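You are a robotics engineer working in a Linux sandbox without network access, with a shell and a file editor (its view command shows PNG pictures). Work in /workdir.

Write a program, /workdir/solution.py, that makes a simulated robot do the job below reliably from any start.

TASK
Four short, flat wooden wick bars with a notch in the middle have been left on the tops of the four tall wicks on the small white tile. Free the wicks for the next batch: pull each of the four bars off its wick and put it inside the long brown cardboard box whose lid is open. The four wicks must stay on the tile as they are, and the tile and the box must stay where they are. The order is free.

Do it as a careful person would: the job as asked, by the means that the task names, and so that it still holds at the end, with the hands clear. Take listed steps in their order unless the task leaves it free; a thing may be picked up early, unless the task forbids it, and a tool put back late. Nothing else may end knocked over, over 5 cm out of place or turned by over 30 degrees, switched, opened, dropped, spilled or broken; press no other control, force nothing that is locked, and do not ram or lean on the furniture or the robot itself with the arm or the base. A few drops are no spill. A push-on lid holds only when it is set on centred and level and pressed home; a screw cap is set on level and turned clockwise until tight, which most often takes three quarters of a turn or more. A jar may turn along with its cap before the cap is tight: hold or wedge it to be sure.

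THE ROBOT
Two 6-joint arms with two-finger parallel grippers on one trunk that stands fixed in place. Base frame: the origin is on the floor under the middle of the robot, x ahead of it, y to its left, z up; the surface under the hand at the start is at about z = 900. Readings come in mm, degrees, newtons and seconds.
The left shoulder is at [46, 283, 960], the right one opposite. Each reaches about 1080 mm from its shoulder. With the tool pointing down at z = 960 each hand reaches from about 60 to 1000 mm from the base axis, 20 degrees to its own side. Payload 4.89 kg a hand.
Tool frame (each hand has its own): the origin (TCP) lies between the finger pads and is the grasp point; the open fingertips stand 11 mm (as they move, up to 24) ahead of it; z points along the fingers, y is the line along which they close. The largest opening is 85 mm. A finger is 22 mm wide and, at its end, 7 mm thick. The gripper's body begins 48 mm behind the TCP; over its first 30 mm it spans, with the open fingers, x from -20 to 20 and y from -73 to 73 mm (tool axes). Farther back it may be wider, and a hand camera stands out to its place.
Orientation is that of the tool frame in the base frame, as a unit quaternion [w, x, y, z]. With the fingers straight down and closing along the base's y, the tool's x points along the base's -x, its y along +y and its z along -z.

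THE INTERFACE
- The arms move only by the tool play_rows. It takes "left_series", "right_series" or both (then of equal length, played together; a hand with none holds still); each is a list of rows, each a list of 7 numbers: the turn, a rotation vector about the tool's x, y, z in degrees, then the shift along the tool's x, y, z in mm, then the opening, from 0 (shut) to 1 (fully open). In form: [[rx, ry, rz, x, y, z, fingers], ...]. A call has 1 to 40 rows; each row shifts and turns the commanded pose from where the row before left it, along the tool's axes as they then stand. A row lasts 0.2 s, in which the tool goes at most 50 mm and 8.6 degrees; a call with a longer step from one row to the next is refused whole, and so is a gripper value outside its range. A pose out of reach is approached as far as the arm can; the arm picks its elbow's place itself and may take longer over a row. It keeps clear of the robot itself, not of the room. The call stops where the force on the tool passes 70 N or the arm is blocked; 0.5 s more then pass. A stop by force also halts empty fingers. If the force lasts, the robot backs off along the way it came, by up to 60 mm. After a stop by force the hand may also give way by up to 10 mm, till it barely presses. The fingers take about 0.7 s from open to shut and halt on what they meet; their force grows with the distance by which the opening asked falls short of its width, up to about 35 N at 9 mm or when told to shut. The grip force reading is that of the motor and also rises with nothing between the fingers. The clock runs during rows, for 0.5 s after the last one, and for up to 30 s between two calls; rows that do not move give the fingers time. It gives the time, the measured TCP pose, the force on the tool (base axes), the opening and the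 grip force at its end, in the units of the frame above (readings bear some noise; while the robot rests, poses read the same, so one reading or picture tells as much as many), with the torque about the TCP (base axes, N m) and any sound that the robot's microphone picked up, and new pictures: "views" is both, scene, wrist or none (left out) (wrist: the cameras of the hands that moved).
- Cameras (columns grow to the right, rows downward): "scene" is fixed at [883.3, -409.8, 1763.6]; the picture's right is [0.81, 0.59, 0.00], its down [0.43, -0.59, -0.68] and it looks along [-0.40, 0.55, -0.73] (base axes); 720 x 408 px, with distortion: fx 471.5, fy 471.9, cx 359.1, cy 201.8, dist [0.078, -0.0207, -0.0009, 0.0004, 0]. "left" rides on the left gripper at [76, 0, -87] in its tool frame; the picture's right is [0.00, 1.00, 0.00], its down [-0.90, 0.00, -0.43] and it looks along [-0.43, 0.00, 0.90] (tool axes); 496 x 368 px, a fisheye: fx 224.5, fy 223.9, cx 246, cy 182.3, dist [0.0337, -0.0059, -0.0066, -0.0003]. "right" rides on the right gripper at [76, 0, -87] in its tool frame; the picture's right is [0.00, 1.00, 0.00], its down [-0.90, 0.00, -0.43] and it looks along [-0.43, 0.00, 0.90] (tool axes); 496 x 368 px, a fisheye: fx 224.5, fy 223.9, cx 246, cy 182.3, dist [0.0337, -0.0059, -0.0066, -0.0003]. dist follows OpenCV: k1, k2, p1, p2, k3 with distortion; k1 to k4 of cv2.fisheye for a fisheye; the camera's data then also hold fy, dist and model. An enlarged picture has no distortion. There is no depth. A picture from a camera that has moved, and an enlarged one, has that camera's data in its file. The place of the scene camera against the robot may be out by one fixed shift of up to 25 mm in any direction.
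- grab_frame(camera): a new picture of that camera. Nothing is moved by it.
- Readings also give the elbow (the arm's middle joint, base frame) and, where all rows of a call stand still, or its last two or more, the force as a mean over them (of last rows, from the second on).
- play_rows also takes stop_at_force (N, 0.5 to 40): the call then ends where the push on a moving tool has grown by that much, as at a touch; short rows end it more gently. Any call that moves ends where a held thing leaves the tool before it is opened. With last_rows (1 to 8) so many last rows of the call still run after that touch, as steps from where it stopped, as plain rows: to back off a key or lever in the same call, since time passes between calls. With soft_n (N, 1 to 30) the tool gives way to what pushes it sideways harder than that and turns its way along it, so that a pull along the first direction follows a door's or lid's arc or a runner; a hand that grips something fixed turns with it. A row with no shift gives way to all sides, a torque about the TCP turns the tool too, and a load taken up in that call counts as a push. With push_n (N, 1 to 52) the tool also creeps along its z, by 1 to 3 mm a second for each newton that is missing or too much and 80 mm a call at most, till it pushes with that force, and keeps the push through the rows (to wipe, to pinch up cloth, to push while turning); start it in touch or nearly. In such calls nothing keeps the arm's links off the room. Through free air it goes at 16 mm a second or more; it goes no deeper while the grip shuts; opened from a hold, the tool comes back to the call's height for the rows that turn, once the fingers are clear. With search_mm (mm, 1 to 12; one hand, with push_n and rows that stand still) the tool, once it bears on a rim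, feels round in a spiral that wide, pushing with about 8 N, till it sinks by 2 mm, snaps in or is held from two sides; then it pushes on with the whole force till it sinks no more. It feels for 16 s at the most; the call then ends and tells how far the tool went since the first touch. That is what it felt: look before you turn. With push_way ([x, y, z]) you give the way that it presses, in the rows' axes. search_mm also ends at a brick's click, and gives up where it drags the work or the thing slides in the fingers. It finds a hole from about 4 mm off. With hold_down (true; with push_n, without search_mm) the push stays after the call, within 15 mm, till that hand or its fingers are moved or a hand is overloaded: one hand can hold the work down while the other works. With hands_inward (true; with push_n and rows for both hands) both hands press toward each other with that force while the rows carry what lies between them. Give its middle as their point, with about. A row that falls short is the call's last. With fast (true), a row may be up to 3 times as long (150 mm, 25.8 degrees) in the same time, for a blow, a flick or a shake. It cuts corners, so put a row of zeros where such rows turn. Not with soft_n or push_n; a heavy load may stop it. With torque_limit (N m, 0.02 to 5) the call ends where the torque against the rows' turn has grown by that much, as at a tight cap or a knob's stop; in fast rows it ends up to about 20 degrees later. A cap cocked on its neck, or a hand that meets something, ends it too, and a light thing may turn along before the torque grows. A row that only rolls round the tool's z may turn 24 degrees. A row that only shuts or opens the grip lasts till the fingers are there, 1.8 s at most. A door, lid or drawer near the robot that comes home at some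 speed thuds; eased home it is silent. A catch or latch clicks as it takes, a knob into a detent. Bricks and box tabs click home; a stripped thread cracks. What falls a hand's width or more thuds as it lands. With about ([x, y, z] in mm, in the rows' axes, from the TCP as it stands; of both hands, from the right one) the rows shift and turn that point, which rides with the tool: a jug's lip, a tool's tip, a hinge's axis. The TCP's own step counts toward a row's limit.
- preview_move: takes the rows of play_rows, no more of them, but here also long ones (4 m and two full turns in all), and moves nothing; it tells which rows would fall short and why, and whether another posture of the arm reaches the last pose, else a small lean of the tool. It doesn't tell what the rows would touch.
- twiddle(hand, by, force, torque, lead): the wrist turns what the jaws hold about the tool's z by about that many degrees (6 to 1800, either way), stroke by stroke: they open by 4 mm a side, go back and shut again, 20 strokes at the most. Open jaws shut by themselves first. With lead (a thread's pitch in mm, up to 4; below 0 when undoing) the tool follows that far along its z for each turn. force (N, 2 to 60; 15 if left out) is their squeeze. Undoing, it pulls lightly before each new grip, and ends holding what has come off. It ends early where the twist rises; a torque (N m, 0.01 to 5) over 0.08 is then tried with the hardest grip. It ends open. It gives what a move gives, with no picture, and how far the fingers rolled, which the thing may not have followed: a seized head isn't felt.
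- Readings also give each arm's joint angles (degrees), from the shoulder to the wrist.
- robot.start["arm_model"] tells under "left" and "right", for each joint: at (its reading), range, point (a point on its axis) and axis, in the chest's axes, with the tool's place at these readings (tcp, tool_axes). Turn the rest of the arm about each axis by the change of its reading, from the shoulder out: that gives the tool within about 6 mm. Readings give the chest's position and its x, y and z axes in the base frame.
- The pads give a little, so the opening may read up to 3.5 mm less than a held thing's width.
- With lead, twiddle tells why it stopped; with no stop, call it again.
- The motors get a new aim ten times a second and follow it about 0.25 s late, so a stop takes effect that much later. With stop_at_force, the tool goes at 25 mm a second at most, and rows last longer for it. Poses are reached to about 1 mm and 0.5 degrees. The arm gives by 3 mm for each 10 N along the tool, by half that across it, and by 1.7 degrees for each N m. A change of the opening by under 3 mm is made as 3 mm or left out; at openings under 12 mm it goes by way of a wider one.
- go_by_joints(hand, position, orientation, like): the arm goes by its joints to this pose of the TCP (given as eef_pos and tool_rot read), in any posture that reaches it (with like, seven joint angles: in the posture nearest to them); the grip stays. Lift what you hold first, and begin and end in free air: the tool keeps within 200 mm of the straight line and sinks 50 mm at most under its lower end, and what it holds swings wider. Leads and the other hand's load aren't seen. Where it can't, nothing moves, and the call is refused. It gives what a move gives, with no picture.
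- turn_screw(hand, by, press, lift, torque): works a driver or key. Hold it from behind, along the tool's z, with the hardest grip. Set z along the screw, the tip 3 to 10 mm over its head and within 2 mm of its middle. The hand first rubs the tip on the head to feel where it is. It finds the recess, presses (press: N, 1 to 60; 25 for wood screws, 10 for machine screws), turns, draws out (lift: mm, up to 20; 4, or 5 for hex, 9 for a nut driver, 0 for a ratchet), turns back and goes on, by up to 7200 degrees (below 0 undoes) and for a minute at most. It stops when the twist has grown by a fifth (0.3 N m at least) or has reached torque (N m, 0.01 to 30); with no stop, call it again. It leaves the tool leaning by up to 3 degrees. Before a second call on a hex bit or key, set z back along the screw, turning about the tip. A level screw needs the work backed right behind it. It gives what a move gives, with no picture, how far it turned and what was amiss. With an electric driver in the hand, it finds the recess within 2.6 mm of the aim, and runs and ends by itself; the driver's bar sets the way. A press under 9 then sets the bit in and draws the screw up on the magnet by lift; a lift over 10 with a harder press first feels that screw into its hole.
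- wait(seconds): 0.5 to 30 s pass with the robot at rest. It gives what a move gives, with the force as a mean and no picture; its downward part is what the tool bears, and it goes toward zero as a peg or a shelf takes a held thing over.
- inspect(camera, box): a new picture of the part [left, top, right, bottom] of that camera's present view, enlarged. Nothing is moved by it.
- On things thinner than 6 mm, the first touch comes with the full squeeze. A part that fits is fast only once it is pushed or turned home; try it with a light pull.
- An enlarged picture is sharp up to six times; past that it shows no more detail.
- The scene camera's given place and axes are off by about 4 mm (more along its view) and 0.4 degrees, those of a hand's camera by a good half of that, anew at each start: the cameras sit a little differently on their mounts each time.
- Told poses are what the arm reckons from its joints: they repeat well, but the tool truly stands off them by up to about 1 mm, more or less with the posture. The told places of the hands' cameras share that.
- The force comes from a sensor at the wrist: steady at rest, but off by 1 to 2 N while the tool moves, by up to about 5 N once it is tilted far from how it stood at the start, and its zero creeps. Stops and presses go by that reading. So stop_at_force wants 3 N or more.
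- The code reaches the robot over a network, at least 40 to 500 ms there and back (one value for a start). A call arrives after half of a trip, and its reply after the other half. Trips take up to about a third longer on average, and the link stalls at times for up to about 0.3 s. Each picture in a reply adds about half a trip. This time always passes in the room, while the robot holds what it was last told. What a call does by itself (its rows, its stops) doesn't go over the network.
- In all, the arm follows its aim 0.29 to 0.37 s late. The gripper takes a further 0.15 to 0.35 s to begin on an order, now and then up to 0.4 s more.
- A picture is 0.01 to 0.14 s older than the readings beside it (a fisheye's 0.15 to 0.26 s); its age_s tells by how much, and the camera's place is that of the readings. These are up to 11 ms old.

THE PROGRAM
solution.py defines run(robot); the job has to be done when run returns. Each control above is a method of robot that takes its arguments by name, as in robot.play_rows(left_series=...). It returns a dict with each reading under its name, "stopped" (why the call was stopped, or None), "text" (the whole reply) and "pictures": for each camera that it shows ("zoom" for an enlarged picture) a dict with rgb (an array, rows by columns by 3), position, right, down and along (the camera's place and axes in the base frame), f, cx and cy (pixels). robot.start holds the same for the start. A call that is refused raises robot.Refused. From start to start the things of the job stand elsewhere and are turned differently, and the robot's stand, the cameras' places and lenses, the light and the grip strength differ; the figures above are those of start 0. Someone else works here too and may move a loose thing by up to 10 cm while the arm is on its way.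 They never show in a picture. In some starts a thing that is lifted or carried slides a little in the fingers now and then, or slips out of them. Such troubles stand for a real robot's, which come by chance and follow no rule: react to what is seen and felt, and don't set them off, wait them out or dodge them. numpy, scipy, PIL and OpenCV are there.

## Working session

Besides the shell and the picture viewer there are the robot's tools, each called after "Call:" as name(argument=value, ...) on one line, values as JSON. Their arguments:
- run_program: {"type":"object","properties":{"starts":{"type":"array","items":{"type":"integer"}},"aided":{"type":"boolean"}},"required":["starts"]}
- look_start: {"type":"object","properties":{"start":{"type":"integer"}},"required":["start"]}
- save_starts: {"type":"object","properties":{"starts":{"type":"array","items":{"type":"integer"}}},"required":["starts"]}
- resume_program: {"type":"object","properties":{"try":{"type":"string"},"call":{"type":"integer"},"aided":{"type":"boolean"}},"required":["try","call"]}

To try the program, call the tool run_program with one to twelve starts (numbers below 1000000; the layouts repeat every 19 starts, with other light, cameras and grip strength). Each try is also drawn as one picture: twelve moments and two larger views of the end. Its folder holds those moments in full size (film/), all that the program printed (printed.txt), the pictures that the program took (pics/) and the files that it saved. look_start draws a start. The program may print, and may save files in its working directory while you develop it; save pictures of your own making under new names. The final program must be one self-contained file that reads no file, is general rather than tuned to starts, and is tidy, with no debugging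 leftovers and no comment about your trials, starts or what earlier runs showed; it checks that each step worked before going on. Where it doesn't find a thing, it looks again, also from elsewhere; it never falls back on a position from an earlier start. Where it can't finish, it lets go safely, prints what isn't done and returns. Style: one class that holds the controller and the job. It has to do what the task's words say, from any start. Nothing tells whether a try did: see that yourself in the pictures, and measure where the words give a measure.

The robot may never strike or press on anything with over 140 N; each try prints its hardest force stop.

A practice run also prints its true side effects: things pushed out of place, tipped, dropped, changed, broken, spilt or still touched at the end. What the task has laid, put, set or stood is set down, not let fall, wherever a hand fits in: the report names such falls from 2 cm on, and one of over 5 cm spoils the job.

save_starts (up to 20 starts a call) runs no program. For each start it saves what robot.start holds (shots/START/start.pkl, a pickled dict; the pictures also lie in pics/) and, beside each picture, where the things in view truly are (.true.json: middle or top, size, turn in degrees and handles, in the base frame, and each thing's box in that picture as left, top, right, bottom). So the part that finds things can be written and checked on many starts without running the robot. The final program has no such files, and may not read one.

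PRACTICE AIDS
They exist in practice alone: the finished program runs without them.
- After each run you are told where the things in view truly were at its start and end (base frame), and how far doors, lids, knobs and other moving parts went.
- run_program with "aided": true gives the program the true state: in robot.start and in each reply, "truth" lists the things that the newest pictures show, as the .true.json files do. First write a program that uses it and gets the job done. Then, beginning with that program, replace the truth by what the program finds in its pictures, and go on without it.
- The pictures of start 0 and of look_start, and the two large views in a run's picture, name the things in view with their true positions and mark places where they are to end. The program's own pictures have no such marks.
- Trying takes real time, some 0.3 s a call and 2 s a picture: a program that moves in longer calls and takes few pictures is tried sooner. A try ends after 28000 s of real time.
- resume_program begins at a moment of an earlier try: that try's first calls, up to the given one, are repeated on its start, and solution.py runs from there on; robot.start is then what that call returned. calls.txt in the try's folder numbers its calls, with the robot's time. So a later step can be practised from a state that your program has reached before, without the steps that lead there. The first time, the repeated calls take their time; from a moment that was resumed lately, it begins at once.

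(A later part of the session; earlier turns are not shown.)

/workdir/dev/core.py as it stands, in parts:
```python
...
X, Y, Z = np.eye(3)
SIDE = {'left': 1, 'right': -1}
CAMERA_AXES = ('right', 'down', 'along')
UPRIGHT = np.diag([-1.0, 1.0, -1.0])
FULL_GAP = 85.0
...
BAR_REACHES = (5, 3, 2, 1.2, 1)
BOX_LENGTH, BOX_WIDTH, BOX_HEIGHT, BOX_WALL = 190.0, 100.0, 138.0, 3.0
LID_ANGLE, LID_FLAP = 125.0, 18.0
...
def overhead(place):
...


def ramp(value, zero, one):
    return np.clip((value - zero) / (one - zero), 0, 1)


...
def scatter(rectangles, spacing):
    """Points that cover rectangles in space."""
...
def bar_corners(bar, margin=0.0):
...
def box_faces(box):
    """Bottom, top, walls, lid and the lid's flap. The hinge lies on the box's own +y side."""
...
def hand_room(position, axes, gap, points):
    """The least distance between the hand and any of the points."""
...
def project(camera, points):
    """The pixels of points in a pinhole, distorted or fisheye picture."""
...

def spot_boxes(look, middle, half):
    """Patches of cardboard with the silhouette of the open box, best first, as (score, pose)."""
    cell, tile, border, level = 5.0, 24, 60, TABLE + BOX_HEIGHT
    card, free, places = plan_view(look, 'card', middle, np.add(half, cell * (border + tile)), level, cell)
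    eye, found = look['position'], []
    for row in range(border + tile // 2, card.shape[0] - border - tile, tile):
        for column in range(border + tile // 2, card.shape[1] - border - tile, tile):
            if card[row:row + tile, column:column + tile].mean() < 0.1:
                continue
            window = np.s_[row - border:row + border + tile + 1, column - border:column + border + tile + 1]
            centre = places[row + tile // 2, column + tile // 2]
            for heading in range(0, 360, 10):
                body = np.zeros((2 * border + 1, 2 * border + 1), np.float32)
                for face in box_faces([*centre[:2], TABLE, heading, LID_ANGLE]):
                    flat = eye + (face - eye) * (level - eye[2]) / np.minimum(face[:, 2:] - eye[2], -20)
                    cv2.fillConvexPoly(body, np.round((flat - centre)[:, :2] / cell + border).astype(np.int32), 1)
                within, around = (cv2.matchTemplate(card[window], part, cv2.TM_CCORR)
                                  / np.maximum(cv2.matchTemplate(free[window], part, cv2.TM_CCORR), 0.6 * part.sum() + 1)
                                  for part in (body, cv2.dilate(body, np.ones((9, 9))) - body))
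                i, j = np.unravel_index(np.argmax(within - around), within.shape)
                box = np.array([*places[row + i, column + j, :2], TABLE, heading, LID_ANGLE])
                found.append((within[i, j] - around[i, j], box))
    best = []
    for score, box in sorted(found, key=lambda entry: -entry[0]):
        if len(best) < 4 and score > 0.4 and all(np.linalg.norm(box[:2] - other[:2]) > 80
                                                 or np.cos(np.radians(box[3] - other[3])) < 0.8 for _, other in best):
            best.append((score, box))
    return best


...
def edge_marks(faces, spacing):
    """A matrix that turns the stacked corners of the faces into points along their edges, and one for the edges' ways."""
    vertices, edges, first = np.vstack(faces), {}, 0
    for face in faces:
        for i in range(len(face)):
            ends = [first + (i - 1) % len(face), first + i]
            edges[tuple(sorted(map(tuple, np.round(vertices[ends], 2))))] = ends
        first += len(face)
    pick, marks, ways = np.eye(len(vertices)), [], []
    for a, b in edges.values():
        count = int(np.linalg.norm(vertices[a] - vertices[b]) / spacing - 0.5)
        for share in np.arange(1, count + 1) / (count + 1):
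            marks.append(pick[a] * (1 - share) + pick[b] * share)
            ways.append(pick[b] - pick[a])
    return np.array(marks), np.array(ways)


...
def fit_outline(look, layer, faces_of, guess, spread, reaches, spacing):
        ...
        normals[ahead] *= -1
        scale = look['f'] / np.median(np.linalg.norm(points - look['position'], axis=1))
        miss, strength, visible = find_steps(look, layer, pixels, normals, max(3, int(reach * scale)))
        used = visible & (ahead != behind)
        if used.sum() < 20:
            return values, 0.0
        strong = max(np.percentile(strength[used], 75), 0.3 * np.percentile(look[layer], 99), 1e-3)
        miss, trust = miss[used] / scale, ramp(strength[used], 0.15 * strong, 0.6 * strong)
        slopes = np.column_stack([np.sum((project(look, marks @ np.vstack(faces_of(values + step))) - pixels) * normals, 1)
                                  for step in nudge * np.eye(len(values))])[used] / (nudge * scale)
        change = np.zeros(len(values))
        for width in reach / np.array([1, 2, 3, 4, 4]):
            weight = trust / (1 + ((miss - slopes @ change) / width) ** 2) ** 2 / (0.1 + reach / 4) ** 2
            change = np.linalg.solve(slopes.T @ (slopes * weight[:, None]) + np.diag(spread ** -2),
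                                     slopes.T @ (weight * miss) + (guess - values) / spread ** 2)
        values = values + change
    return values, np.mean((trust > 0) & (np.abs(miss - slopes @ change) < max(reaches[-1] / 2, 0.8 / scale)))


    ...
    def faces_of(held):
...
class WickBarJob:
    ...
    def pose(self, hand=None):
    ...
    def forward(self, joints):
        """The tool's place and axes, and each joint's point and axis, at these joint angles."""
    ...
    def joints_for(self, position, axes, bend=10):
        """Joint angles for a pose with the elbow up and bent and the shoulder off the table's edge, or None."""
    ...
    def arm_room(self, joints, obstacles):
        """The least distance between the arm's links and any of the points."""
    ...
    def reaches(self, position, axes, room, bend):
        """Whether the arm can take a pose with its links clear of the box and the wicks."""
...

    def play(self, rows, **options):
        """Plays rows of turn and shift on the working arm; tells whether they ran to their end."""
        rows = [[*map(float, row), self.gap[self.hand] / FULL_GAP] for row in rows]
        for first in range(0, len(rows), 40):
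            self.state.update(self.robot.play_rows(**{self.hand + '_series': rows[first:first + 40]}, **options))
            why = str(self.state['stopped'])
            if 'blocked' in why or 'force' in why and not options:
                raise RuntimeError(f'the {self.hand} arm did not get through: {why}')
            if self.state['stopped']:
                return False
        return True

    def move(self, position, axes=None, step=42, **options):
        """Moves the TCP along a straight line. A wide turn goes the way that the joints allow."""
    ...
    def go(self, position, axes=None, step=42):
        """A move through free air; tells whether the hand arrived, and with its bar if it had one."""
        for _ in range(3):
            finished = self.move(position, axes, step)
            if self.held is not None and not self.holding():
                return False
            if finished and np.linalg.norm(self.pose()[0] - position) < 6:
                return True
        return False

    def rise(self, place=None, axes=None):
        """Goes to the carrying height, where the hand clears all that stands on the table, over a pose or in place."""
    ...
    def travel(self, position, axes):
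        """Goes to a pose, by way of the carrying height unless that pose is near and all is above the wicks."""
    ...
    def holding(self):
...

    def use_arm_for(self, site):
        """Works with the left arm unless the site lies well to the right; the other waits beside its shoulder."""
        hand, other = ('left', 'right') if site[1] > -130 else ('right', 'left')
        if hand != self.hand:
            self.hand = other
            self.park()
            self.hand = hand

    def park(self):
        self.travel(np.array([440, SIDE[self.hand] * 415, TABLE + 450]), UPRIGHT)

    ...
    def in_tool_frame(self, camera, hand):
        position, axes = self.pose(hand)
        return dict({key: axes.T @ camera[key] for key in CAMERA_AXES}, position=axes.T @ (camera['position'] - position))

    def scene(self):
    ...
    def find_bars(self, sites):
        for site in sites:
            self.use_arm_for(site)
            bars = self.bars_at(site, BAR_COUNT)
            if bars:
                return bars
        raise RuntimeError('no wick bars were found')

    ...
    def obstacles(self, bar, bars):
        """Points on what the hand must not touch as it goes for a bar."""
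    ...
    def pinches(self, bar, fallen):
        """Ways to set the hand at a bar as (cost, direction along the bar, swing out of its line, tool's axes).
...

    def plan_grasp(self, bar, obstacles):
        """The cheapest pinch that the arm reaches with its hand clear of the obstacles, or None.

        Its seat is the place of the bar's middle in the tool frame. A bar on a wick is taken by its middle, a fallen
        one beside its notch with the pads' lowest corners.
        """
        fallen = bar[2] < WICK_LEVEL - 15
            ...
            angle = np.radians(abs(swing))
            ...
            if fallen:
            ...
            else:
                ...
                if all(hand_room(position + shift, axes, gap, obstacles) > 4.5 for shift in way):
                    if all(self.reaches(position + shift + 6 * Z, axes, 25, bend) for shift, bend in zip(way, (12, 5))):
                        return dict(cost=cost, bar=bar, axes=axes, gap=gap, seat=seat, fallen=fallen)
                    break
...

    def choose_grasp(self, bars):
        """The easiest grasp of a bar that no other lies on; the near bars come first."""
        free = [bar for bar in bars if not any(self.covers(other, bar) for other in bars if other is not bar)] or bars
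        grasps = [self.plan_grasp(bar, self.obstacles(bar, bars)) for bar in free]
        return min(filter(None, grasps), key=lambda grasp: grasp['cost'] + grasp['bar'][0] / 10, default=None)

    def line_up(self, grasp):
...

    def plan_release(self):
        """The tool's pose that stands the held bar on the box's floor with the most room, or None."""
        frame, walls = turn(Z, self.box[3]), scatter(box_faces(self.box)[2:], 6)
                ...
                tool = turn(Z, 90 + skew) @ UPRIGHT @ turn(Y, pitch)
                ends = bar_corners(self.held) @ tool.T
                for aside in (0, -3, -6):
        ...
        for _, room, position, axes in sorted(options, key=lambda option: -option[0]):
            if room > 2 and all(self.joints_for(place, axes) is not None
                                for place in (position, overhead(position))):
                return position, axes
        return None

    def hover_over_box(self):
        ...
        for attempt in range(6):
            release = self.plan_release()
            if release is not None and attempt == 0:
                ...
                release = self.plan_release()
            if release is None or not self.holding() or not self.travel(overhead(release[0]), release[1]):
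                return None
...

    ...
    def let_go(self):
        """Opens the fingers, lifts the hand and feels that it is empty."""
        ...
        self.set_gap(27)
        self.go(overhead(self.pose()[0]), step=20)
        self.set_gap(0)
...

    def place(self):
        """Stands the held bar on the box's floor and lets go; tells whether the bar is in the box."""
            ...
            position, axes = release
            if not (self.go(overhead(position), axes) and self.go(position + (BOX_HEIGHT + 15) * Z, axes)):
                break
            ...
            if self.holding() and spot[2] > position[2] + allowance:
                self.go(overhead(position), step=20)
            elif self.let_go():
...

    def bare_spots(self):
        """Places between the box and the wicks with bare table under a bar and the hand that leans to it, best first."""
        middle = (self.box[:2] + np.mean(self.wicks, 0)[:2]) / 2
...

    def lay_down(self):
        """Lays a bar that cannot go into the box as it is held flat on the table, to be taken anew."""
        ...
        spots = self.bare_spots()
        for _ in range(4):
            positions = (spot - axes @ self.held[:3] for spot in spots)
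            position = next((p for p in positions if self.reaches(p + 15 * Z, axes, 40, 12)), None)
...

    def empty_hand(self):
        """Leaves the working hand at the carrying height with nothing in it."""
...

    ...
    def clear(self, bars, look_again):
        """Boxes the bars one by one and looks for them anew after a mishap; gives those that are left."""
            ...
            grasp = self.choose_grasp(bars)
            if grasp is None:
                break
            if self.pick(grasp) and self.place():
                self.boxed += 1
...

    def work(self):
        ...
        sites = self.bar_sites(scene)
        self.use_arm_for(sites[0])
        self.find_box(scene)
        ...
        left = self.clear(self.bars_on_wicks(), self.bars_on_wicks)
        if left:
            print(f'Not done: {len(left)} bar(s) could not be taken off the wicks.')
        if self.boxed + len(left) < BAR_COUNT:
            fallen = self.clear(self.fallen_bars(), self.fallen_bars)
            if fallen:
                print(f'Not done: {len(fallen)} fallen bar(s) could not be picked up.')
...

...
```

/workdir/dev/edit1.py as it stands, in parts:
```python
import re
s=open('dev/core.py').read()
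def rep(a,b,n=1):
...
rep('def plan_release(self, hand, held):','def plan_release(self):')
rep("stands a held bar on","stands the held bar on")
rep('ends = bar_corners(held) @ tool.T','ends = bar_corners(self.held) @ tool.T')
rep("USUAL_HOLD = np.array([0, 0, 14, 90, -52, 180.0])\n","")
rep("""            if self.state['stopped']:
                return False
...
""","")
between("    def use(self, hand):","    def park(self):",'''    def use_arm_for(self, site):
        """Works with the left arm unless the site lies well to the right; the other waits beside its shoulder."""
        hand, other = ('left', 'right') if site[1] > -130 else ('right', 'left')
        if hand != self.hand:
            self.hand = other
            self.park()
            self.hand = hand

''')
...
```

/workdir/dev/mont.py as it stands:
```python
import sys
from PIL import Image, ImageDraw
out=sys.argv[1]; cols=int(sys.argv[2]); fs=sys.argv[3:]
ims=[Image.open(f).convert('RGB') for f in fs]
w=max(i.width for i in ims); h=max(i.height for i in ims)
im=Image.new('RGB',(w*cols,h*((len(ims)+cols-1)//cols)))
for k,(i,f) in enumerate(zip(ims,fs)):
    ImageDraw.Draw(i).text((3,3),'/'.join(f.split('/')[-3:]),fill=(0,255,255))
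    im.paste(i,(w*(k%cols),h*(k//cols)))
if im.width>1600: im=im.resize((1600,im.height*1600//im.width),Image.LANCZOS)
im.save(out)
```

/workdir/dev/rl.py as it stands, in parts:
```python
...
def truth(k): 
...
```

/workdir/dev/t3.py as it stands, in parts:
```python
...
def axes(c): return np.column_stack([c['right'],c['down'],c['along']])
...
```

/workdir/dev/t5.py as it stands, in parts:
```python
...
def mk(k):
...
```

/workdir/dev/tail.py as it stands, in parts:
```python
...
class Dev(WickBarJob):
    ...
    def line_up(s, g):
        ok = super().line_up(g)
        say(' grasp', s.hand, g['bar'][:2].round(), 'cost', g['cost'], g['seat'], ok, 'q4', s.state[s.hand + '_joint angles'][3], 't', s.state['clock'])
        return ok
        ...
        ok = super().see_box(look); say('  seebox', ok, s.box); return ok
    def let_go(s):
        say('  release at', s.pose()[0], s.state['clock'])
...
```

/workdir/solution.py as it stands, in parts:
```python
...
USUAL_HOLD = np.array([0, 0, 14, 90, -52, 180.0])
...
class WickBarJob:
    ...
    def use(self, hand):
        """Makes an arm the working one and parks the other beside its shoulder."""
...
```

```bash
cd /workdir && cat > dev/edit2.py <<'EOF'
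s=open('dev/core.py').read()
def rep(a,b,n=1):
    global s
    assert s.count(a)==n,(s.count(a),a)
    s=s.replace(a,b)
def between(a,b,new):
    global s
    i=s.index(a); k=s.index(b,i); s=s[:i]+new+s[k:]
rep("""            why = str(self.state['stopped'])
            if 'blocked' in why or 'force' in why and not options:
                raise RuntimeError(f'the {self.hand} arm did not get through: {why}')
""","""            if 'blocked' in str(self.state['stopped']):
                raise RuntimeError(self.state['stopped'])
""")
rep("""            if finished and np.linalg.norm(self.pose()[0] - position) < 6:
                return True
""","""            if finished and np.linalg.norm(self.pose()[0] - position) < 6:
                return True
            if 'force' in str(self.state['stopped']):
                raise RuntimeError(self.state['stopped'])
""")
between("        for _ in range(4):\n            positions","    def empty_hand(self):",'''        for tries_left in (3, 2, 1, 0):
            position = next((spot - axes @ self.held[:3] for spot in spots
                             if self.reaches(spot - axes @ self.held[:3] + 15 * Z, axes, 40, 12)), None)
            if position is None or not self.holding() or not self.travel(overhead(position), axes):
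                break
            if self.move(position + 40 * Z, step=5, stop_at_force=5):
                self.move(position - 5 * Z, step=1.5, stop_at_force=6)
            if self.pose()[0][2] < position[2] + 22 or not tries_left:
                self.let_go()
                break
            spots = [spot for spot in spots if np.linalg.norm((spot - position)[:2]) > 80]

''')
rep('''"""Places between the box and the wicks with bare table under a bar and the hand that leans to it, best first."""''',
    '''"""Places between the box and the wicks with bare table for a bar and a leaning hand, best first."""''')
rep('''                within, around = (cv2.matchTemplate(card[window], part, cv2.TM_CCORR)
                                  / np.maximum(cv2.matchTemplate(free[window], part, cv2.TM_CCORR), 0.6 * part.sum() + 1)
                                  for part in (body, cv2.dilate(body, np.ones((9, 9))) - body))
''','''                within, around = (mean_under(part, card[window], free[window])
                                  for part in (body, cv2.dilate(body, np.ones((9, 9))) - body))
''')
rep('''def spot_boxes(look, middle, half):''','''def mean_under(stencil, values, free):
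    """The mean of the seen values under a stencil at each of its places; it fades where little is seen."""
    seen = np.maximum(cv2.matchTemplate(free, stencil, cv2.TM_CCORR), 0.6 * stencil.sum() + 1)
    return cv2.matchTemplate(values, stencil, cv2.TM_CCORR) / seen


def spot_boxes(look, middle, half):''')
rep('''"""A matrix that turns the stacked corners of the faces into points along their edges, and one for the edges' ways."""''',
    '''"""Matrices that turn the stacked corners of the faces into points on their edges and the edges' ways there."""''')
rep('''        slopes = np.column_stack([np.sum((project(look, marks @ np.vstack(faces_of(values + step))) - pixels) * normals, 1)
                                  for step in nudge * np.eye(len(values))])[used] / (nudge * scale)
''','''        moved = [project(look, marks @ np.vstack(faces_of(values + step))) for step in nudge * np.eye(len(values))]
        slopes = np.sum((np.array(moved) - pixels) * normals, 2).T[used] / (nudge * scale)
''')
rep('''        return dict({key: axes.T @ camera[key] for key in CAMERA_AXES}, position=axes.T @ (camera['position'] - position))
''','''        ways = {key: axes.T @ camera[key] for key in CAMERA_AXES}
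        return dict(ways, position=axes.T @ (camera['position'] - position))
''')
open('dev/core.py','w').write(s)
EOF
python dev/edit2.py && awk 'length>120{print FILENAME": "FNR": "$0}' dev/core.py
cat > dev/t12.py <<'EOF'
import sys; sys.path.insert(0,'dev')
from t5 import *
H=np.array([0, 0, 14, 90, -52, 180.0])
for k in range(19):
    j=mk(k); T=sorted([t for t in truth(k) if t['name']=='wooden wick bar'],key=lambda t:t['centre'][0])
    bars0=[np.array([*t['centre'],0,t['tilt'],0.]) for t in T]; j.hand='left'; out=[]
    bars=list(bars0); j.wicks=[b[:3] for b in bars]
    while bars:
        g=j.choose_grasp(bars)
        if g is None: out.append('NONE'); break
        bars=[b for b in bars if b is not g['bar']]; out.append(f"{g['cost']:.0f}")
    box=j.box.copy(); j.held=H; rel=''
    for dx,dy in [(0,0)]+[(100*np.cos(a),100*np.sin(a)) for a in np.radians(range(0,360,45))]:
        j.box=box+[dx,dy,0,0,0]; rel+='.' if j.plan_release() is not None else 'X'
    print(k,box[[0,1,3]].round(),np.mean(bars0,0)[:2].round(),' '.join(out),rel)
EOF
python dev/t12.py
```

```text
0 [303.  25. -88.] [840.  68.] 0 0 0 0 .........
1 [ 333.  -61. -156.] [840.  18.] 0 0 0 0 .........
2 [371. -59. 153.] [890.  18.] 0 0 7 0 .........
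3 [ 458. -225.  -69.] [940.  18.] 5 0 25 13 .X....XXX
4 [ 370. -100.   79.] [840. 118.] 0 0 0 0 .........
5 [289.  73. 176.] [840. 168.] 0 0 0 0 .........
6 [421.  34. 138.] [940.  68.] 2 0 19 11 .........
7 [ 363.  -84. -173.] [890.  68.] 0 0 4 0 .........
8 [ 321. -110.  180.] [840. 118.] 0 0 0 0 .........
9 [ 328.  -66. -148.] [840. 168.] 0 0 0 0 .........
10 [337.  51. 139.] [840. 118.] 0 0 0 0 .........
11 [487. 120.  87.] [940. 218.] 0 0 13 12 .........
12 [399. -46.  66.] [890. 168.] 0 0 2 0 .........
13 [329. -23. -78.] [840.  18.] 0 0 0 0 .........
14 [321. -97. -93.] [840. 218.] 0 0 0 0 .........
15 [360. -44.  51.] [840. 168.] 0 0 0 0 .........
16 [ 358.   -5. -119.] [840. 118.] 0 0 0 0 .........
17 [408. -91. 118.] [940. 118.] 0 0 15 10 .........
18 [ 382.    2. -174.] [890. 168.] 0 0 2 0 .........
```

```bash
cd /workdir && cat > dev/edit3.py <<'EOF'
s=open('dev/core.py').read()
def rep(a,b,n=1):
    global s
    assert s.count(a)==n,(s.count(a),a)
    s=s.replace(a,b)
def between(a,b,new):
    global s
    i=s.index(a); k=s.index(b,i); s=s[:i]+new+s[k:]
between("    def use_arm_for(self, site):","    def park(self):",'''    def use(self, hand):
        """Makes an arm the working one and parks the other beside its shoulder."""
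        if hand != self.hand:
            self.hand = OTHER[hand]
            self.park()
            self.hand = hand

''')
rep("SIDE = {'left': 1, 'right': -1}\n","SIDE = {'left': 1, 'right': -1}\nOTHER = {'left': 'right', 'right': 'left'}\n")
rep("BOX_LENGTH, BOX_WIDTH, BOX_HEIGHT, BOX_WALL =","USUAL_HOLD = np.array([0, 0, 14, 90, -52, 180.0])\nBOX_LENGTH, BOX_WIDTH, BOX_HEIGHT, BOX_WALL =")
rep("self.use_arm_for(site)","self.use(arm_for(site))")
rep("self.use_arm_for(sites[0])","self.use(arm_for(sites[0]))")
rep("def ramp(value","""def arm_for(place):
    return 'left' if place[1] > -130 else 'right'


def ramp(value""")
s=s.replace("self.plan_release()","self.plan_release(self.held)")
rep("def plan_release(self):","def plan_release(self, held):")
rep("stands the held bar on","stands a held bar on")
rep('ends = bar_corners(self.held) @ tool.T','ends = bar_corners(held) @ tool.T')
rep("""            if grasp is None:
                break
""","""            if grasp is None or self.plan_release(USUAL_HOLD) is None:
                break
""")
rep("""        if left:
            print(f'Not done: {len(left)}""","""        if left:
            self.use(OTHER[self.hand])
            left = self.clear(left, self.bars_on_wicks)
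        if left:
            print(f'Not done: {len(left)}""")
open('dev/core.py','w').write(s)
EOF
python dev/edit3.py && awk 'length>120{print FILENAME": "FNR": "$0}' dev/core.py
cat > dev/t13.py <<'EOF'
import sys; sys.path.insert(0,'dev')
from t5 import *
rng=np.random.default_rng(1)
base=[]
for k in range(19):
    T=[t for t in truth(k) if t['name']=='wooden wick bar']
    b=np.array([[*t['centre'],0,t['tilt'],0.] for t in T]); b[:,:2]-=b[:,:2].mean(0); base.append(b)
j=mk(0); from collections import Counter; C=Counter()
for n in range(60):
    tile=np.array([rng.choice([840,890,940]),rng.choice([-32,18,68,118,168,218,268])])
    j.box=np.array([tile[0]+rng.uniform(-555,-450),tile[1]+rng.uniform(-320,-30),900,rng.uniform(0,360),125])
    bars=[b+[*tile,0,0,0,0] for b in base[rng.integers(19)]]; j.wicks=[b[:3] for b in bars]; out=''
    for hand in ('left','right'):
        j.hand=hand
        if j.plan_release(USUAL_HOLD) is None: out+=hand[0]+'!'; continue
        while bars:
            g=j.choose_grasp(bars)
            if g is None: break
            bars=[b for b in bars if b is not g['bar']]; out+=hand[0]
        if not bars: break
    C[out+('' if not bars else ' FAIL')]+=1
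    if out!='llll': print(tile,j.box[[0,1,3]].round(),out,len(bars))
print(C)
EOF
time python dev/t13.py
```

```text
[940 -32] [ 433. -313.  145.] l!rr 2
[940 -32] [ 468. -296.  289.] l!r 3
[890 218] [348. 111.  68.] llr 1
Counter({'llll': 57, 'l!rr FAIL': 1, 'l!r FAIL': 1, 'llr FAIL': 1})
real	1m13.137s
user	1m11.852s
sys	0m1.471s
```

```bash
cd /workdir && cat > dev/t14.py <<'EOF'
import sys; sys.path.insert(0,'dev')
from t5 import *
j=mk(0); j.hand='left'
m=j.robot.start['arm_model']['left']
print(np.array(m['range']).tolist())
print(j.forward(np.array([0,0,0,0,0,0,0.]))[2]); print(j.forward(np.array([-40,0,0,0,0,0,0.]))[2][:4])
print(sorted({t['name'] for t in truth(0)}))
import json
for k in (0,3,2):
    j=mk(k); cam=j.robot.start['pictures']['scene']; img=cam['rgb'].copy()
    cam=dict(cam,**{q:np.array(cam[q]) for q in ('position','right','down','along')})
    img=cv2.resize(img[:260,60:420],None,fx=2,fy=2,interpolation=cv2.INTER_CUBIC)
    for x in (150,200,250,300):
        P=(project(cam,np.array([[x,y,900] for y in range(-500,500,25)]))-[60,0])*2
        for p in P: cv2.circle(img,tuple(int(v) for v in p),1,(255,0,0) if x%100 else (0,255,0),-1)
    cv2.imwrite(f'/tmp/e{k}.png',img[...,::-1])
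EOF
python dev/t14.py && python dev/mont.py /tmp/e.png 2 /tmp/e0.png /tmp/e3.png
```

```text
[[-170.0, 170.0], [-95.0, 112.0], [0.0, 0.0], [2.0, 164.0], [-66.0, 273.0], [-170.0, 170.0], [-175.0, 175.0]]
[[  60.1  419.9  959.9]
 [  60.1  281.9  959.9]
 [  60.1  281.9  959.9]
 [  60.1  412.9 1384.9]
 [  60.1  412.9 1777. ]
 [  60.1  285.9 1777. ]
 [ 160.1  185.9 1777.1]]
[[  60.1  419.9  959.9]
 [ 148.8  314.1  959.9]
 [ 148.8  314.1  959.9]
 [  64.6  414.5 1384.9]]
['candle snuffer', 'candle tin', 'lighter button', 'long candle lighter', 'plastic wax spatula', 'small gift box', 'small gift box lid', 'snuffer bell', 'tabbed wick', 'tall gift box lid', 'two-jar gift box', 'two-jar gift box lid', 'wooden wick bar']
```

View /tmp/e.png

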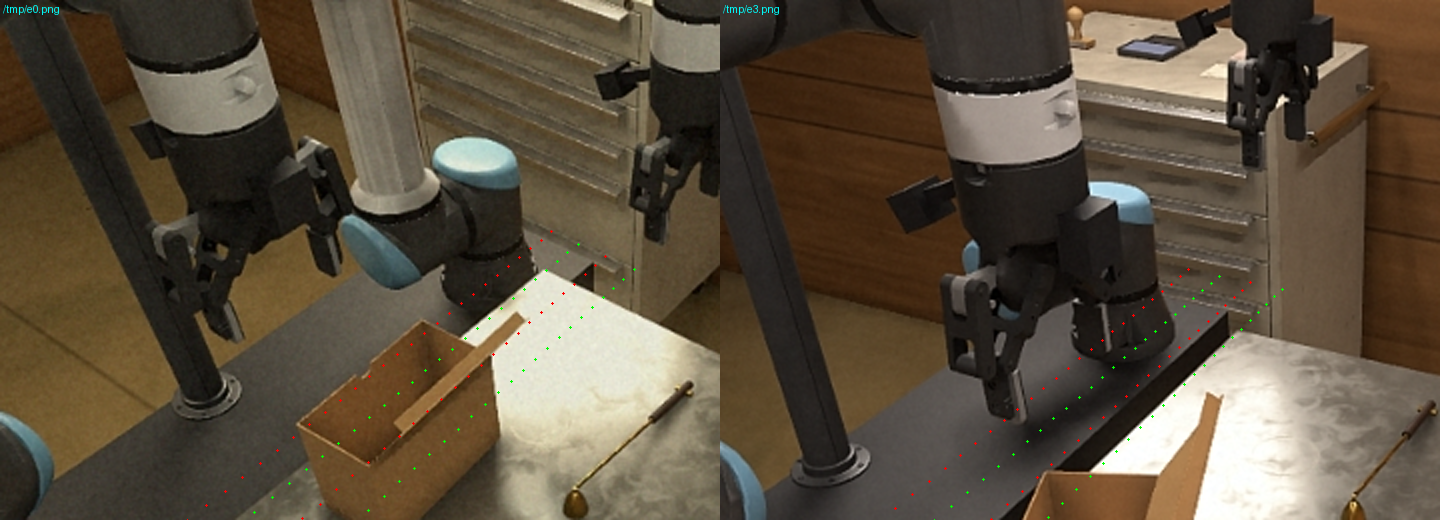

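```bash
cd /workdir && cat > dev/edit4.py <<'EOF'
s=open('dev/core.py').read()
def rep(a,b,n=1):
    global s
    assert s.count(a)==n,(s.count(a),a)
    s=s.replace(a,b)
rep("    def play(self, rows, **options):",'''    def above(self, place, axes):
        """The highest point up to the carrying height that the arm reaches straight over a place."""
        points = [overhead(place) - drop * Z for drop in range(0, 81, 10)]
        return next((point for point in points if self.joints_for(point, axes) is not None), points[-1])

    def play(self, rows, **options):''')
rep("""            if room > 2 and all(self.joints_for(place, axes) is not None
                                for place in (position, overhead(position))):
""","""            if room > 2 and all(self.joints_for(position + rise * Z, axes) is not None for rise in (160, 0)):
""")
rep("not self.travel(overhead(release[0]), release[1]):","not self.travel(self.above(*release), release[1]):")
rep("self.go(overhead(self.pose()[0]), step=20)","self.go(self.above(*self.pose()), step=20)")
rep("self.go(overhead(position), axes) and self.go(position + (BOX_HEIGHT + 15) * Z, axes)","self.go(self.above(*release), axes) and self.go(position + (BOX_HEIGHT + 15) * Z, axes)")
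rep("self.go(overhead(position), step=20)","self.go(self.above(*release), step=20)")
rep("not self.travel(overhead(position), axes):\n                break\n            if self.move(position + 40","not self.travel(self.above(position, axes), axes):\n                break\n            if self.move(position + 40")
open('dev/core.py','w').write(s)
EOF
python dev/edit4.py && awk 'length>120{print FILENAME": "FNR": "$0}' dev/core.py; nproc
cat > dev/t13.py <<'EOF'
import os; os.environ['OMP_NUM_THREADS']='1'; os.environ['OPENBLAS_NUM_THREADS']='1'
import sys; sys.path.insert(0,'dev')
from t5 import *
from collections import Counter
from multiprocessing import Pool
base=[]
for k in range(19):
    T=[t for t in truth(k) if t['name']=='wooden wick bar']
    b=np.array([[*t['centre'],0,t['tilt'],0.] for t in T]); b[:,:2]-=b[:,:2].mean(0); base.append(b)
def case(n):
    rng=np.random.default_rng(n); j=mk(0)
    tile=np.array([rng.choice([840,890,940]),rng.choice([-32,18,68,118,168,218,218])])
    j.box=np.array([tile[0]+rng.uniform(-555,-450),tile[1]+rng.uniform(-320,-30),900,rng.uniform(0,360),125])
    bars=[b+[*tile,0,0,0,0] for b in base[rng.integers(19)]]; j.wicks=[b[:3] for b in bars]
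    return j,tile,bars
def one(n):
    j,tile,bars=case(n); out=''
    for hand in ('left','right'):
        j.hand=hand
        if j.plan_release(USUAL_HOLD) is None: out+=hand[0]+'!'; continue
        while bars:
            g=j.choose_grasp(bars)
            if g is None: break
            bars=[b for b in bars if b is not g['bar']]; out+=hand[0]
        if not bars: break
    if out!='llll': print(n,tile,j.box[[0,1,3]].round(),out,len(bars),flush=True)
    return out+('' if not bars else ' FAIL')
if __name__=='__main__':
    with Pool(os.cpu_count()) as p: print(Counter(p.map(one,range(int(sys.argv[1])),4)))
EOF
time python dev/t13.py 300
```

```text
2
4 [940 218] [439. 181.  29.] ll 2
10 [940 218] [407. 138.  54.] ll 2
40 [890 218] [408. 171.  21.] llr 1
79 [840 218] [293. 166.  13.] rrrr 0
126 [840 -32] [ 384. -333.  352.] l!rrrr 0
145 [890 168] [363. 100.  75.] llrr 0
205 [890 218] [359. 137.  69.] llr 1
206 [890 218] [376. 187. 116.] rrr 1
220 [940 218] [404. 158. 330.] ll 2
225 [940 168] [430. 138.  83.] llr 1
279 [890 -32] [ 425. -323.   64.] l!rr 2
Counter({'llll': 289, 'll FAIL': 3, 'llr FAIL': 3, 'rrrr': 1, 'l!rrrr': 1, 'llrr': 1, 'rrr FAIL': 1, 'l!rr FAIL': 1})
real	3m12.284s
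user	6m14.480s
sys	0m7.661s
```

```bash
cd /workdir && cat > dev/t15.py <<'EOF'
from t13 import *
for n in (4,10,40,79,145,205,206,220,225):
    j,tile,bars=case(n); j.hand='left'; print(n,tile,j.box[[0,1,3]].round(),end=' ')
    obs=scatter(box_faces(j.box)[2:],20)
    for b in bars:
        best=(-99,None)
        for cost,along,swing,axes in j.pinches(b,False):
            if swing%4 or (cost-abs(swing))%25>0.1: continue
            p=b[:3]-axes@(10*Z)
            q=j.joints_for(p+6*Z,axes,12)
            if q is not None and hand_room(p,axes,18/np.cos(np.radians(abs(swing)))+36*np.tan(np.radians(abs(swing)))+9.5,j.obstacles(b,[b]))>4.5:
                r=j.arm_room(q,obs)
                if r>best[0]: best=(round(r),swing,int(np.sign(along[1])))
        print(b[:2].astype(int),best,end=' ')
    print()
EOF
cd dev && cp t15.py /tmp/ && cd .. && PYTHONPATH=dev python dev/t15.py
```

```text
Traceback (most recent call last):
  File "/workdir/dev/t15.py", line 1, in <module>
    from t13 import *
  File "/workdir/dev/t13.py", line 3, in <module>
    from t5 import *
  File "/workdir/dev/t5.py", line 2, in <module>
    from core import *
  File "/workdir/dev/core.py", line 10, in <module>
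    import cv2
ModuleNotFoundError: No module named 'cv2'
```

```bash
cd /workdir && python dev/t15.py; sed -n '/def arm_room/,/return room/p' dev/core.py
```

```text
4 [940 218] [439. 181.  29.] [909 161] (40, 40, 1) [970 174] (9, 40, 1) [914 267] (51, 40, 1) [964 269] (33, 40, 1) 
10 [940 218] [407. 138.  54.] [909 161] (65, 40, 1) [970 174] (21, 40, 1) [914 267] (74, 40, 1) [964 269] (42, 40, 1) 
40 [890 218] [408. 171.  21.] [859 161] (47, 40, 1) [920 174] (17, 40, 1) [864 267] (50, 40, 1) [914 269] (32, 40, 1) 
79 [840 218] [293. 166.  13.] [809 161] (-16, 40, 1) [870 174] (-25, 36, 1) [814 267] (-7, 8, 1) [864 269] (-9, 16, 1) 
145 [890 168] [363. 100.  75.] [859 111] (52, 40, 1) [920 124] (21, 40, 1) [864 217] (60, 40, 1) [914 219] (41, 40, 1) 
205 [890 218] [359. 137.  69.] [859 161] (48, 40, 1) [920 174] (12, 40, 1) [864 267] (46, 40, 1) [914 269] (22, 40, 1) 
206 [890 218] [376. 187. 116.] [859 161] (23, 40, 1) [920 174] (5, 40, 1) [864 267] (31, 40, 1) [914 269] (24, 32, 1) 
220 [940 218] [404. 158. 330.] [909 161] (69, 40, 1) [970 174] (14, 40, 1) [914 267] (68, 40, 1) [964 269] (30, 40, 1) 
225 [940 168] [430. 138.  83.] [909 111] (49, 40, 1) [970 124] (0, 40, 1) [914 217] (58, 40, 1) [964 219] (27, 40, 1) 
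    def arm_room(self, joints, obstacles):
        """The least distance between the arm's links and any of the points."""
        place, tool, points, ways = self.forward(joints)
        elbow = points[3] - ways[1] * ((points[3] - points[1]) @ ways[1])
        chain = [points[1], elbow, points[3], points[4], points[5], place - 242 * tool[:, 2], points[6]]
        room = np.inf
        for a, b, radius in zip(chain, chain[1:], (62, 64, 50, 60, 52, 48)):
            along = np.clip((obstacles - a) @ (b - a) / ((b - a) @ (b - a)), 0, 1)
            room = min(room, np.linalg.norm(obstacles - a - along[:, None] * (b - a), axis=1).min() - radius)
        return room
```

```bash
cd /workdir && cat > dev/t16.py <<'EOF'
from t13 import *
import glob
j=mk(3); j.hand='right'; pts=scatter(box_faces(j.box)[2:],10)
for q in ([2.1,58.9,0,28.9,91,33.5,94.2],[9.1,65.2,0,20.5,105.1,35.3,113.5],[3,67.2,0,17.3,106.1,35.7,116.1]): print('room',j.arm_room(np.array(q,float),pts))
EOF
python dev/t16.py; grep -l "arm was blocked" runs/*/printed.txt; grep -h -B2 -A1 "upper arm on" runs/*/printed.txt | cut -c1-260 | head -24
```

```text
room 58.814231815348194
room 5.931993722005771
room 7.811332563679869
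runs/004_start0/printed.txt
runs/008_start3/printed.txt
runs/010_start1/printed.txt
runs/010_start13/printed.txt
runs/010_start16/printed.txt
runs/011_start0/printed.txt
runs/017_start30/printed.txt
    bar [446, -251, 935] y20 t33 [904, 966] | box [440, -235, 969] y-70 t0 [900, 1038] | bar [910, -61, 907] y25 t11 [900, 915] | bar [435, -223, 935] y20 t33 [904, 966] | bar [965, 69, 1058] y-90 t5 [1052, 1064] | wick [497, -222, 1063] y-163 t152 [993, 1133]
== bar 3 [ 965.   69. 1058.] yaw 20
go right [ 959.8   54.8 1067.8] err [-1.1 -1.1 13. ] 1.0 F [-0.6, -0.3, 1.2] T [-0.09, -0.03, -0.05] gap 42.0 0.0 q [10.0, 68.7, 0.0, 16.4, 123.4, 43.3, 136.5] stopped in row 1 (right hand): the arm was blocked (upper arm on something outside); the commanded p
    bar [448, -244, 937] y20 t35 [903, 970] | box [443, -231, 967] y-70 t1 [897, 1037] | bar [910, -61, 907] y25 t11 [900, 915] | bar [439, -219, 935] y21 t34 [904, 967] | bar [965, 69, 1058] y-90 t5 [1052, 1064] | wick [965, 69, 982] y-90 t0 [907, 1057] | wic
--
STOP stopped in row 8 (right hand): the arm was blocked (upper arm on something outside); the commanded pose is now the measured one
travel err [ 4.9 57.2 -5.1]
--
STOP stopped in row 9 (right hand): the arm was blocked (upper arm on something outside); the commanded pose is now the measured one
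travel err [ 5.6 58.1 -8.5]
--
  STOP 5.1 [ 437.5 -482.2 1328.4] 85.1 stopped in row 12 (right hand): the arm was blocked (upper arm on something outside); the commanded pose is now the measured one
Stopped: the right arm did not get through: stopped in row 12 (right hand): the arm was blocked (upper arm on something outside); the commanded pose is now the measured one
0 of 4 bars are in the box.
```

```bash
cd /workdir && cat > dev/edit5.py <<'EOF'
s=open('dev/core.py').read()
def rep(a,b,n=1):
    global s
    assert s.count(a)==n,(s.count(a),a)
    s=s.replace(a,b)
rep("def plan_grasp(self, bar, obstacles):","def plan_grasp(self, bar, obstacles, room):")
rep("""                    if all(self.reaches(position + shift + 6 * Z, axes, 25, bend) for shift, bend in zip(way, (12, 5))):
""","""                    if all(self.reaches(position + shift + 6 * Z, axes, room, bend)
                           for shift, bend in zip(way, (12, 5))):
""")
rep("""        grasps = [self.plan_grasp(bar, self.obstacles(bar, bars)) for bar in free]
        return min(filter(None, grasps), key=lambda grasp: grasp['cost'] + grasp['bar'][0] / 10, default=None)
""","""        for room in (25, 12):
            grasps = [self.plan_grasp(bar, self.obstacles(bar, bars), room) for bar in free]
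            if any(grasps):
                return min(filter(None, grasps), key=lambda grasp: grasp['cost'] + grasp['bar'][0] / 10)
        return None
""")
open('dev/core.py','w').write(s)
s=open('dev/tail.py').read()
rep("    def let_go(s):","""    def lay_down(s):
        super().lay_down(); print('laid', s.pose()[0][:2], s.held is None, s.state['clock'])
    def let_go(s):""")
rep("g['seat'], ok,","g['seat'], 'z', g['axes'][:, 2], ok,")
open('dev/tail.py','w').write(s)
EOF
python dev/edit5.py && cat dev/core.py dev/tail.py dev/drop.py > solution.py && python -c "import ast;ast.parse(open('solution.py').read())"
```

```text
(no output)
```

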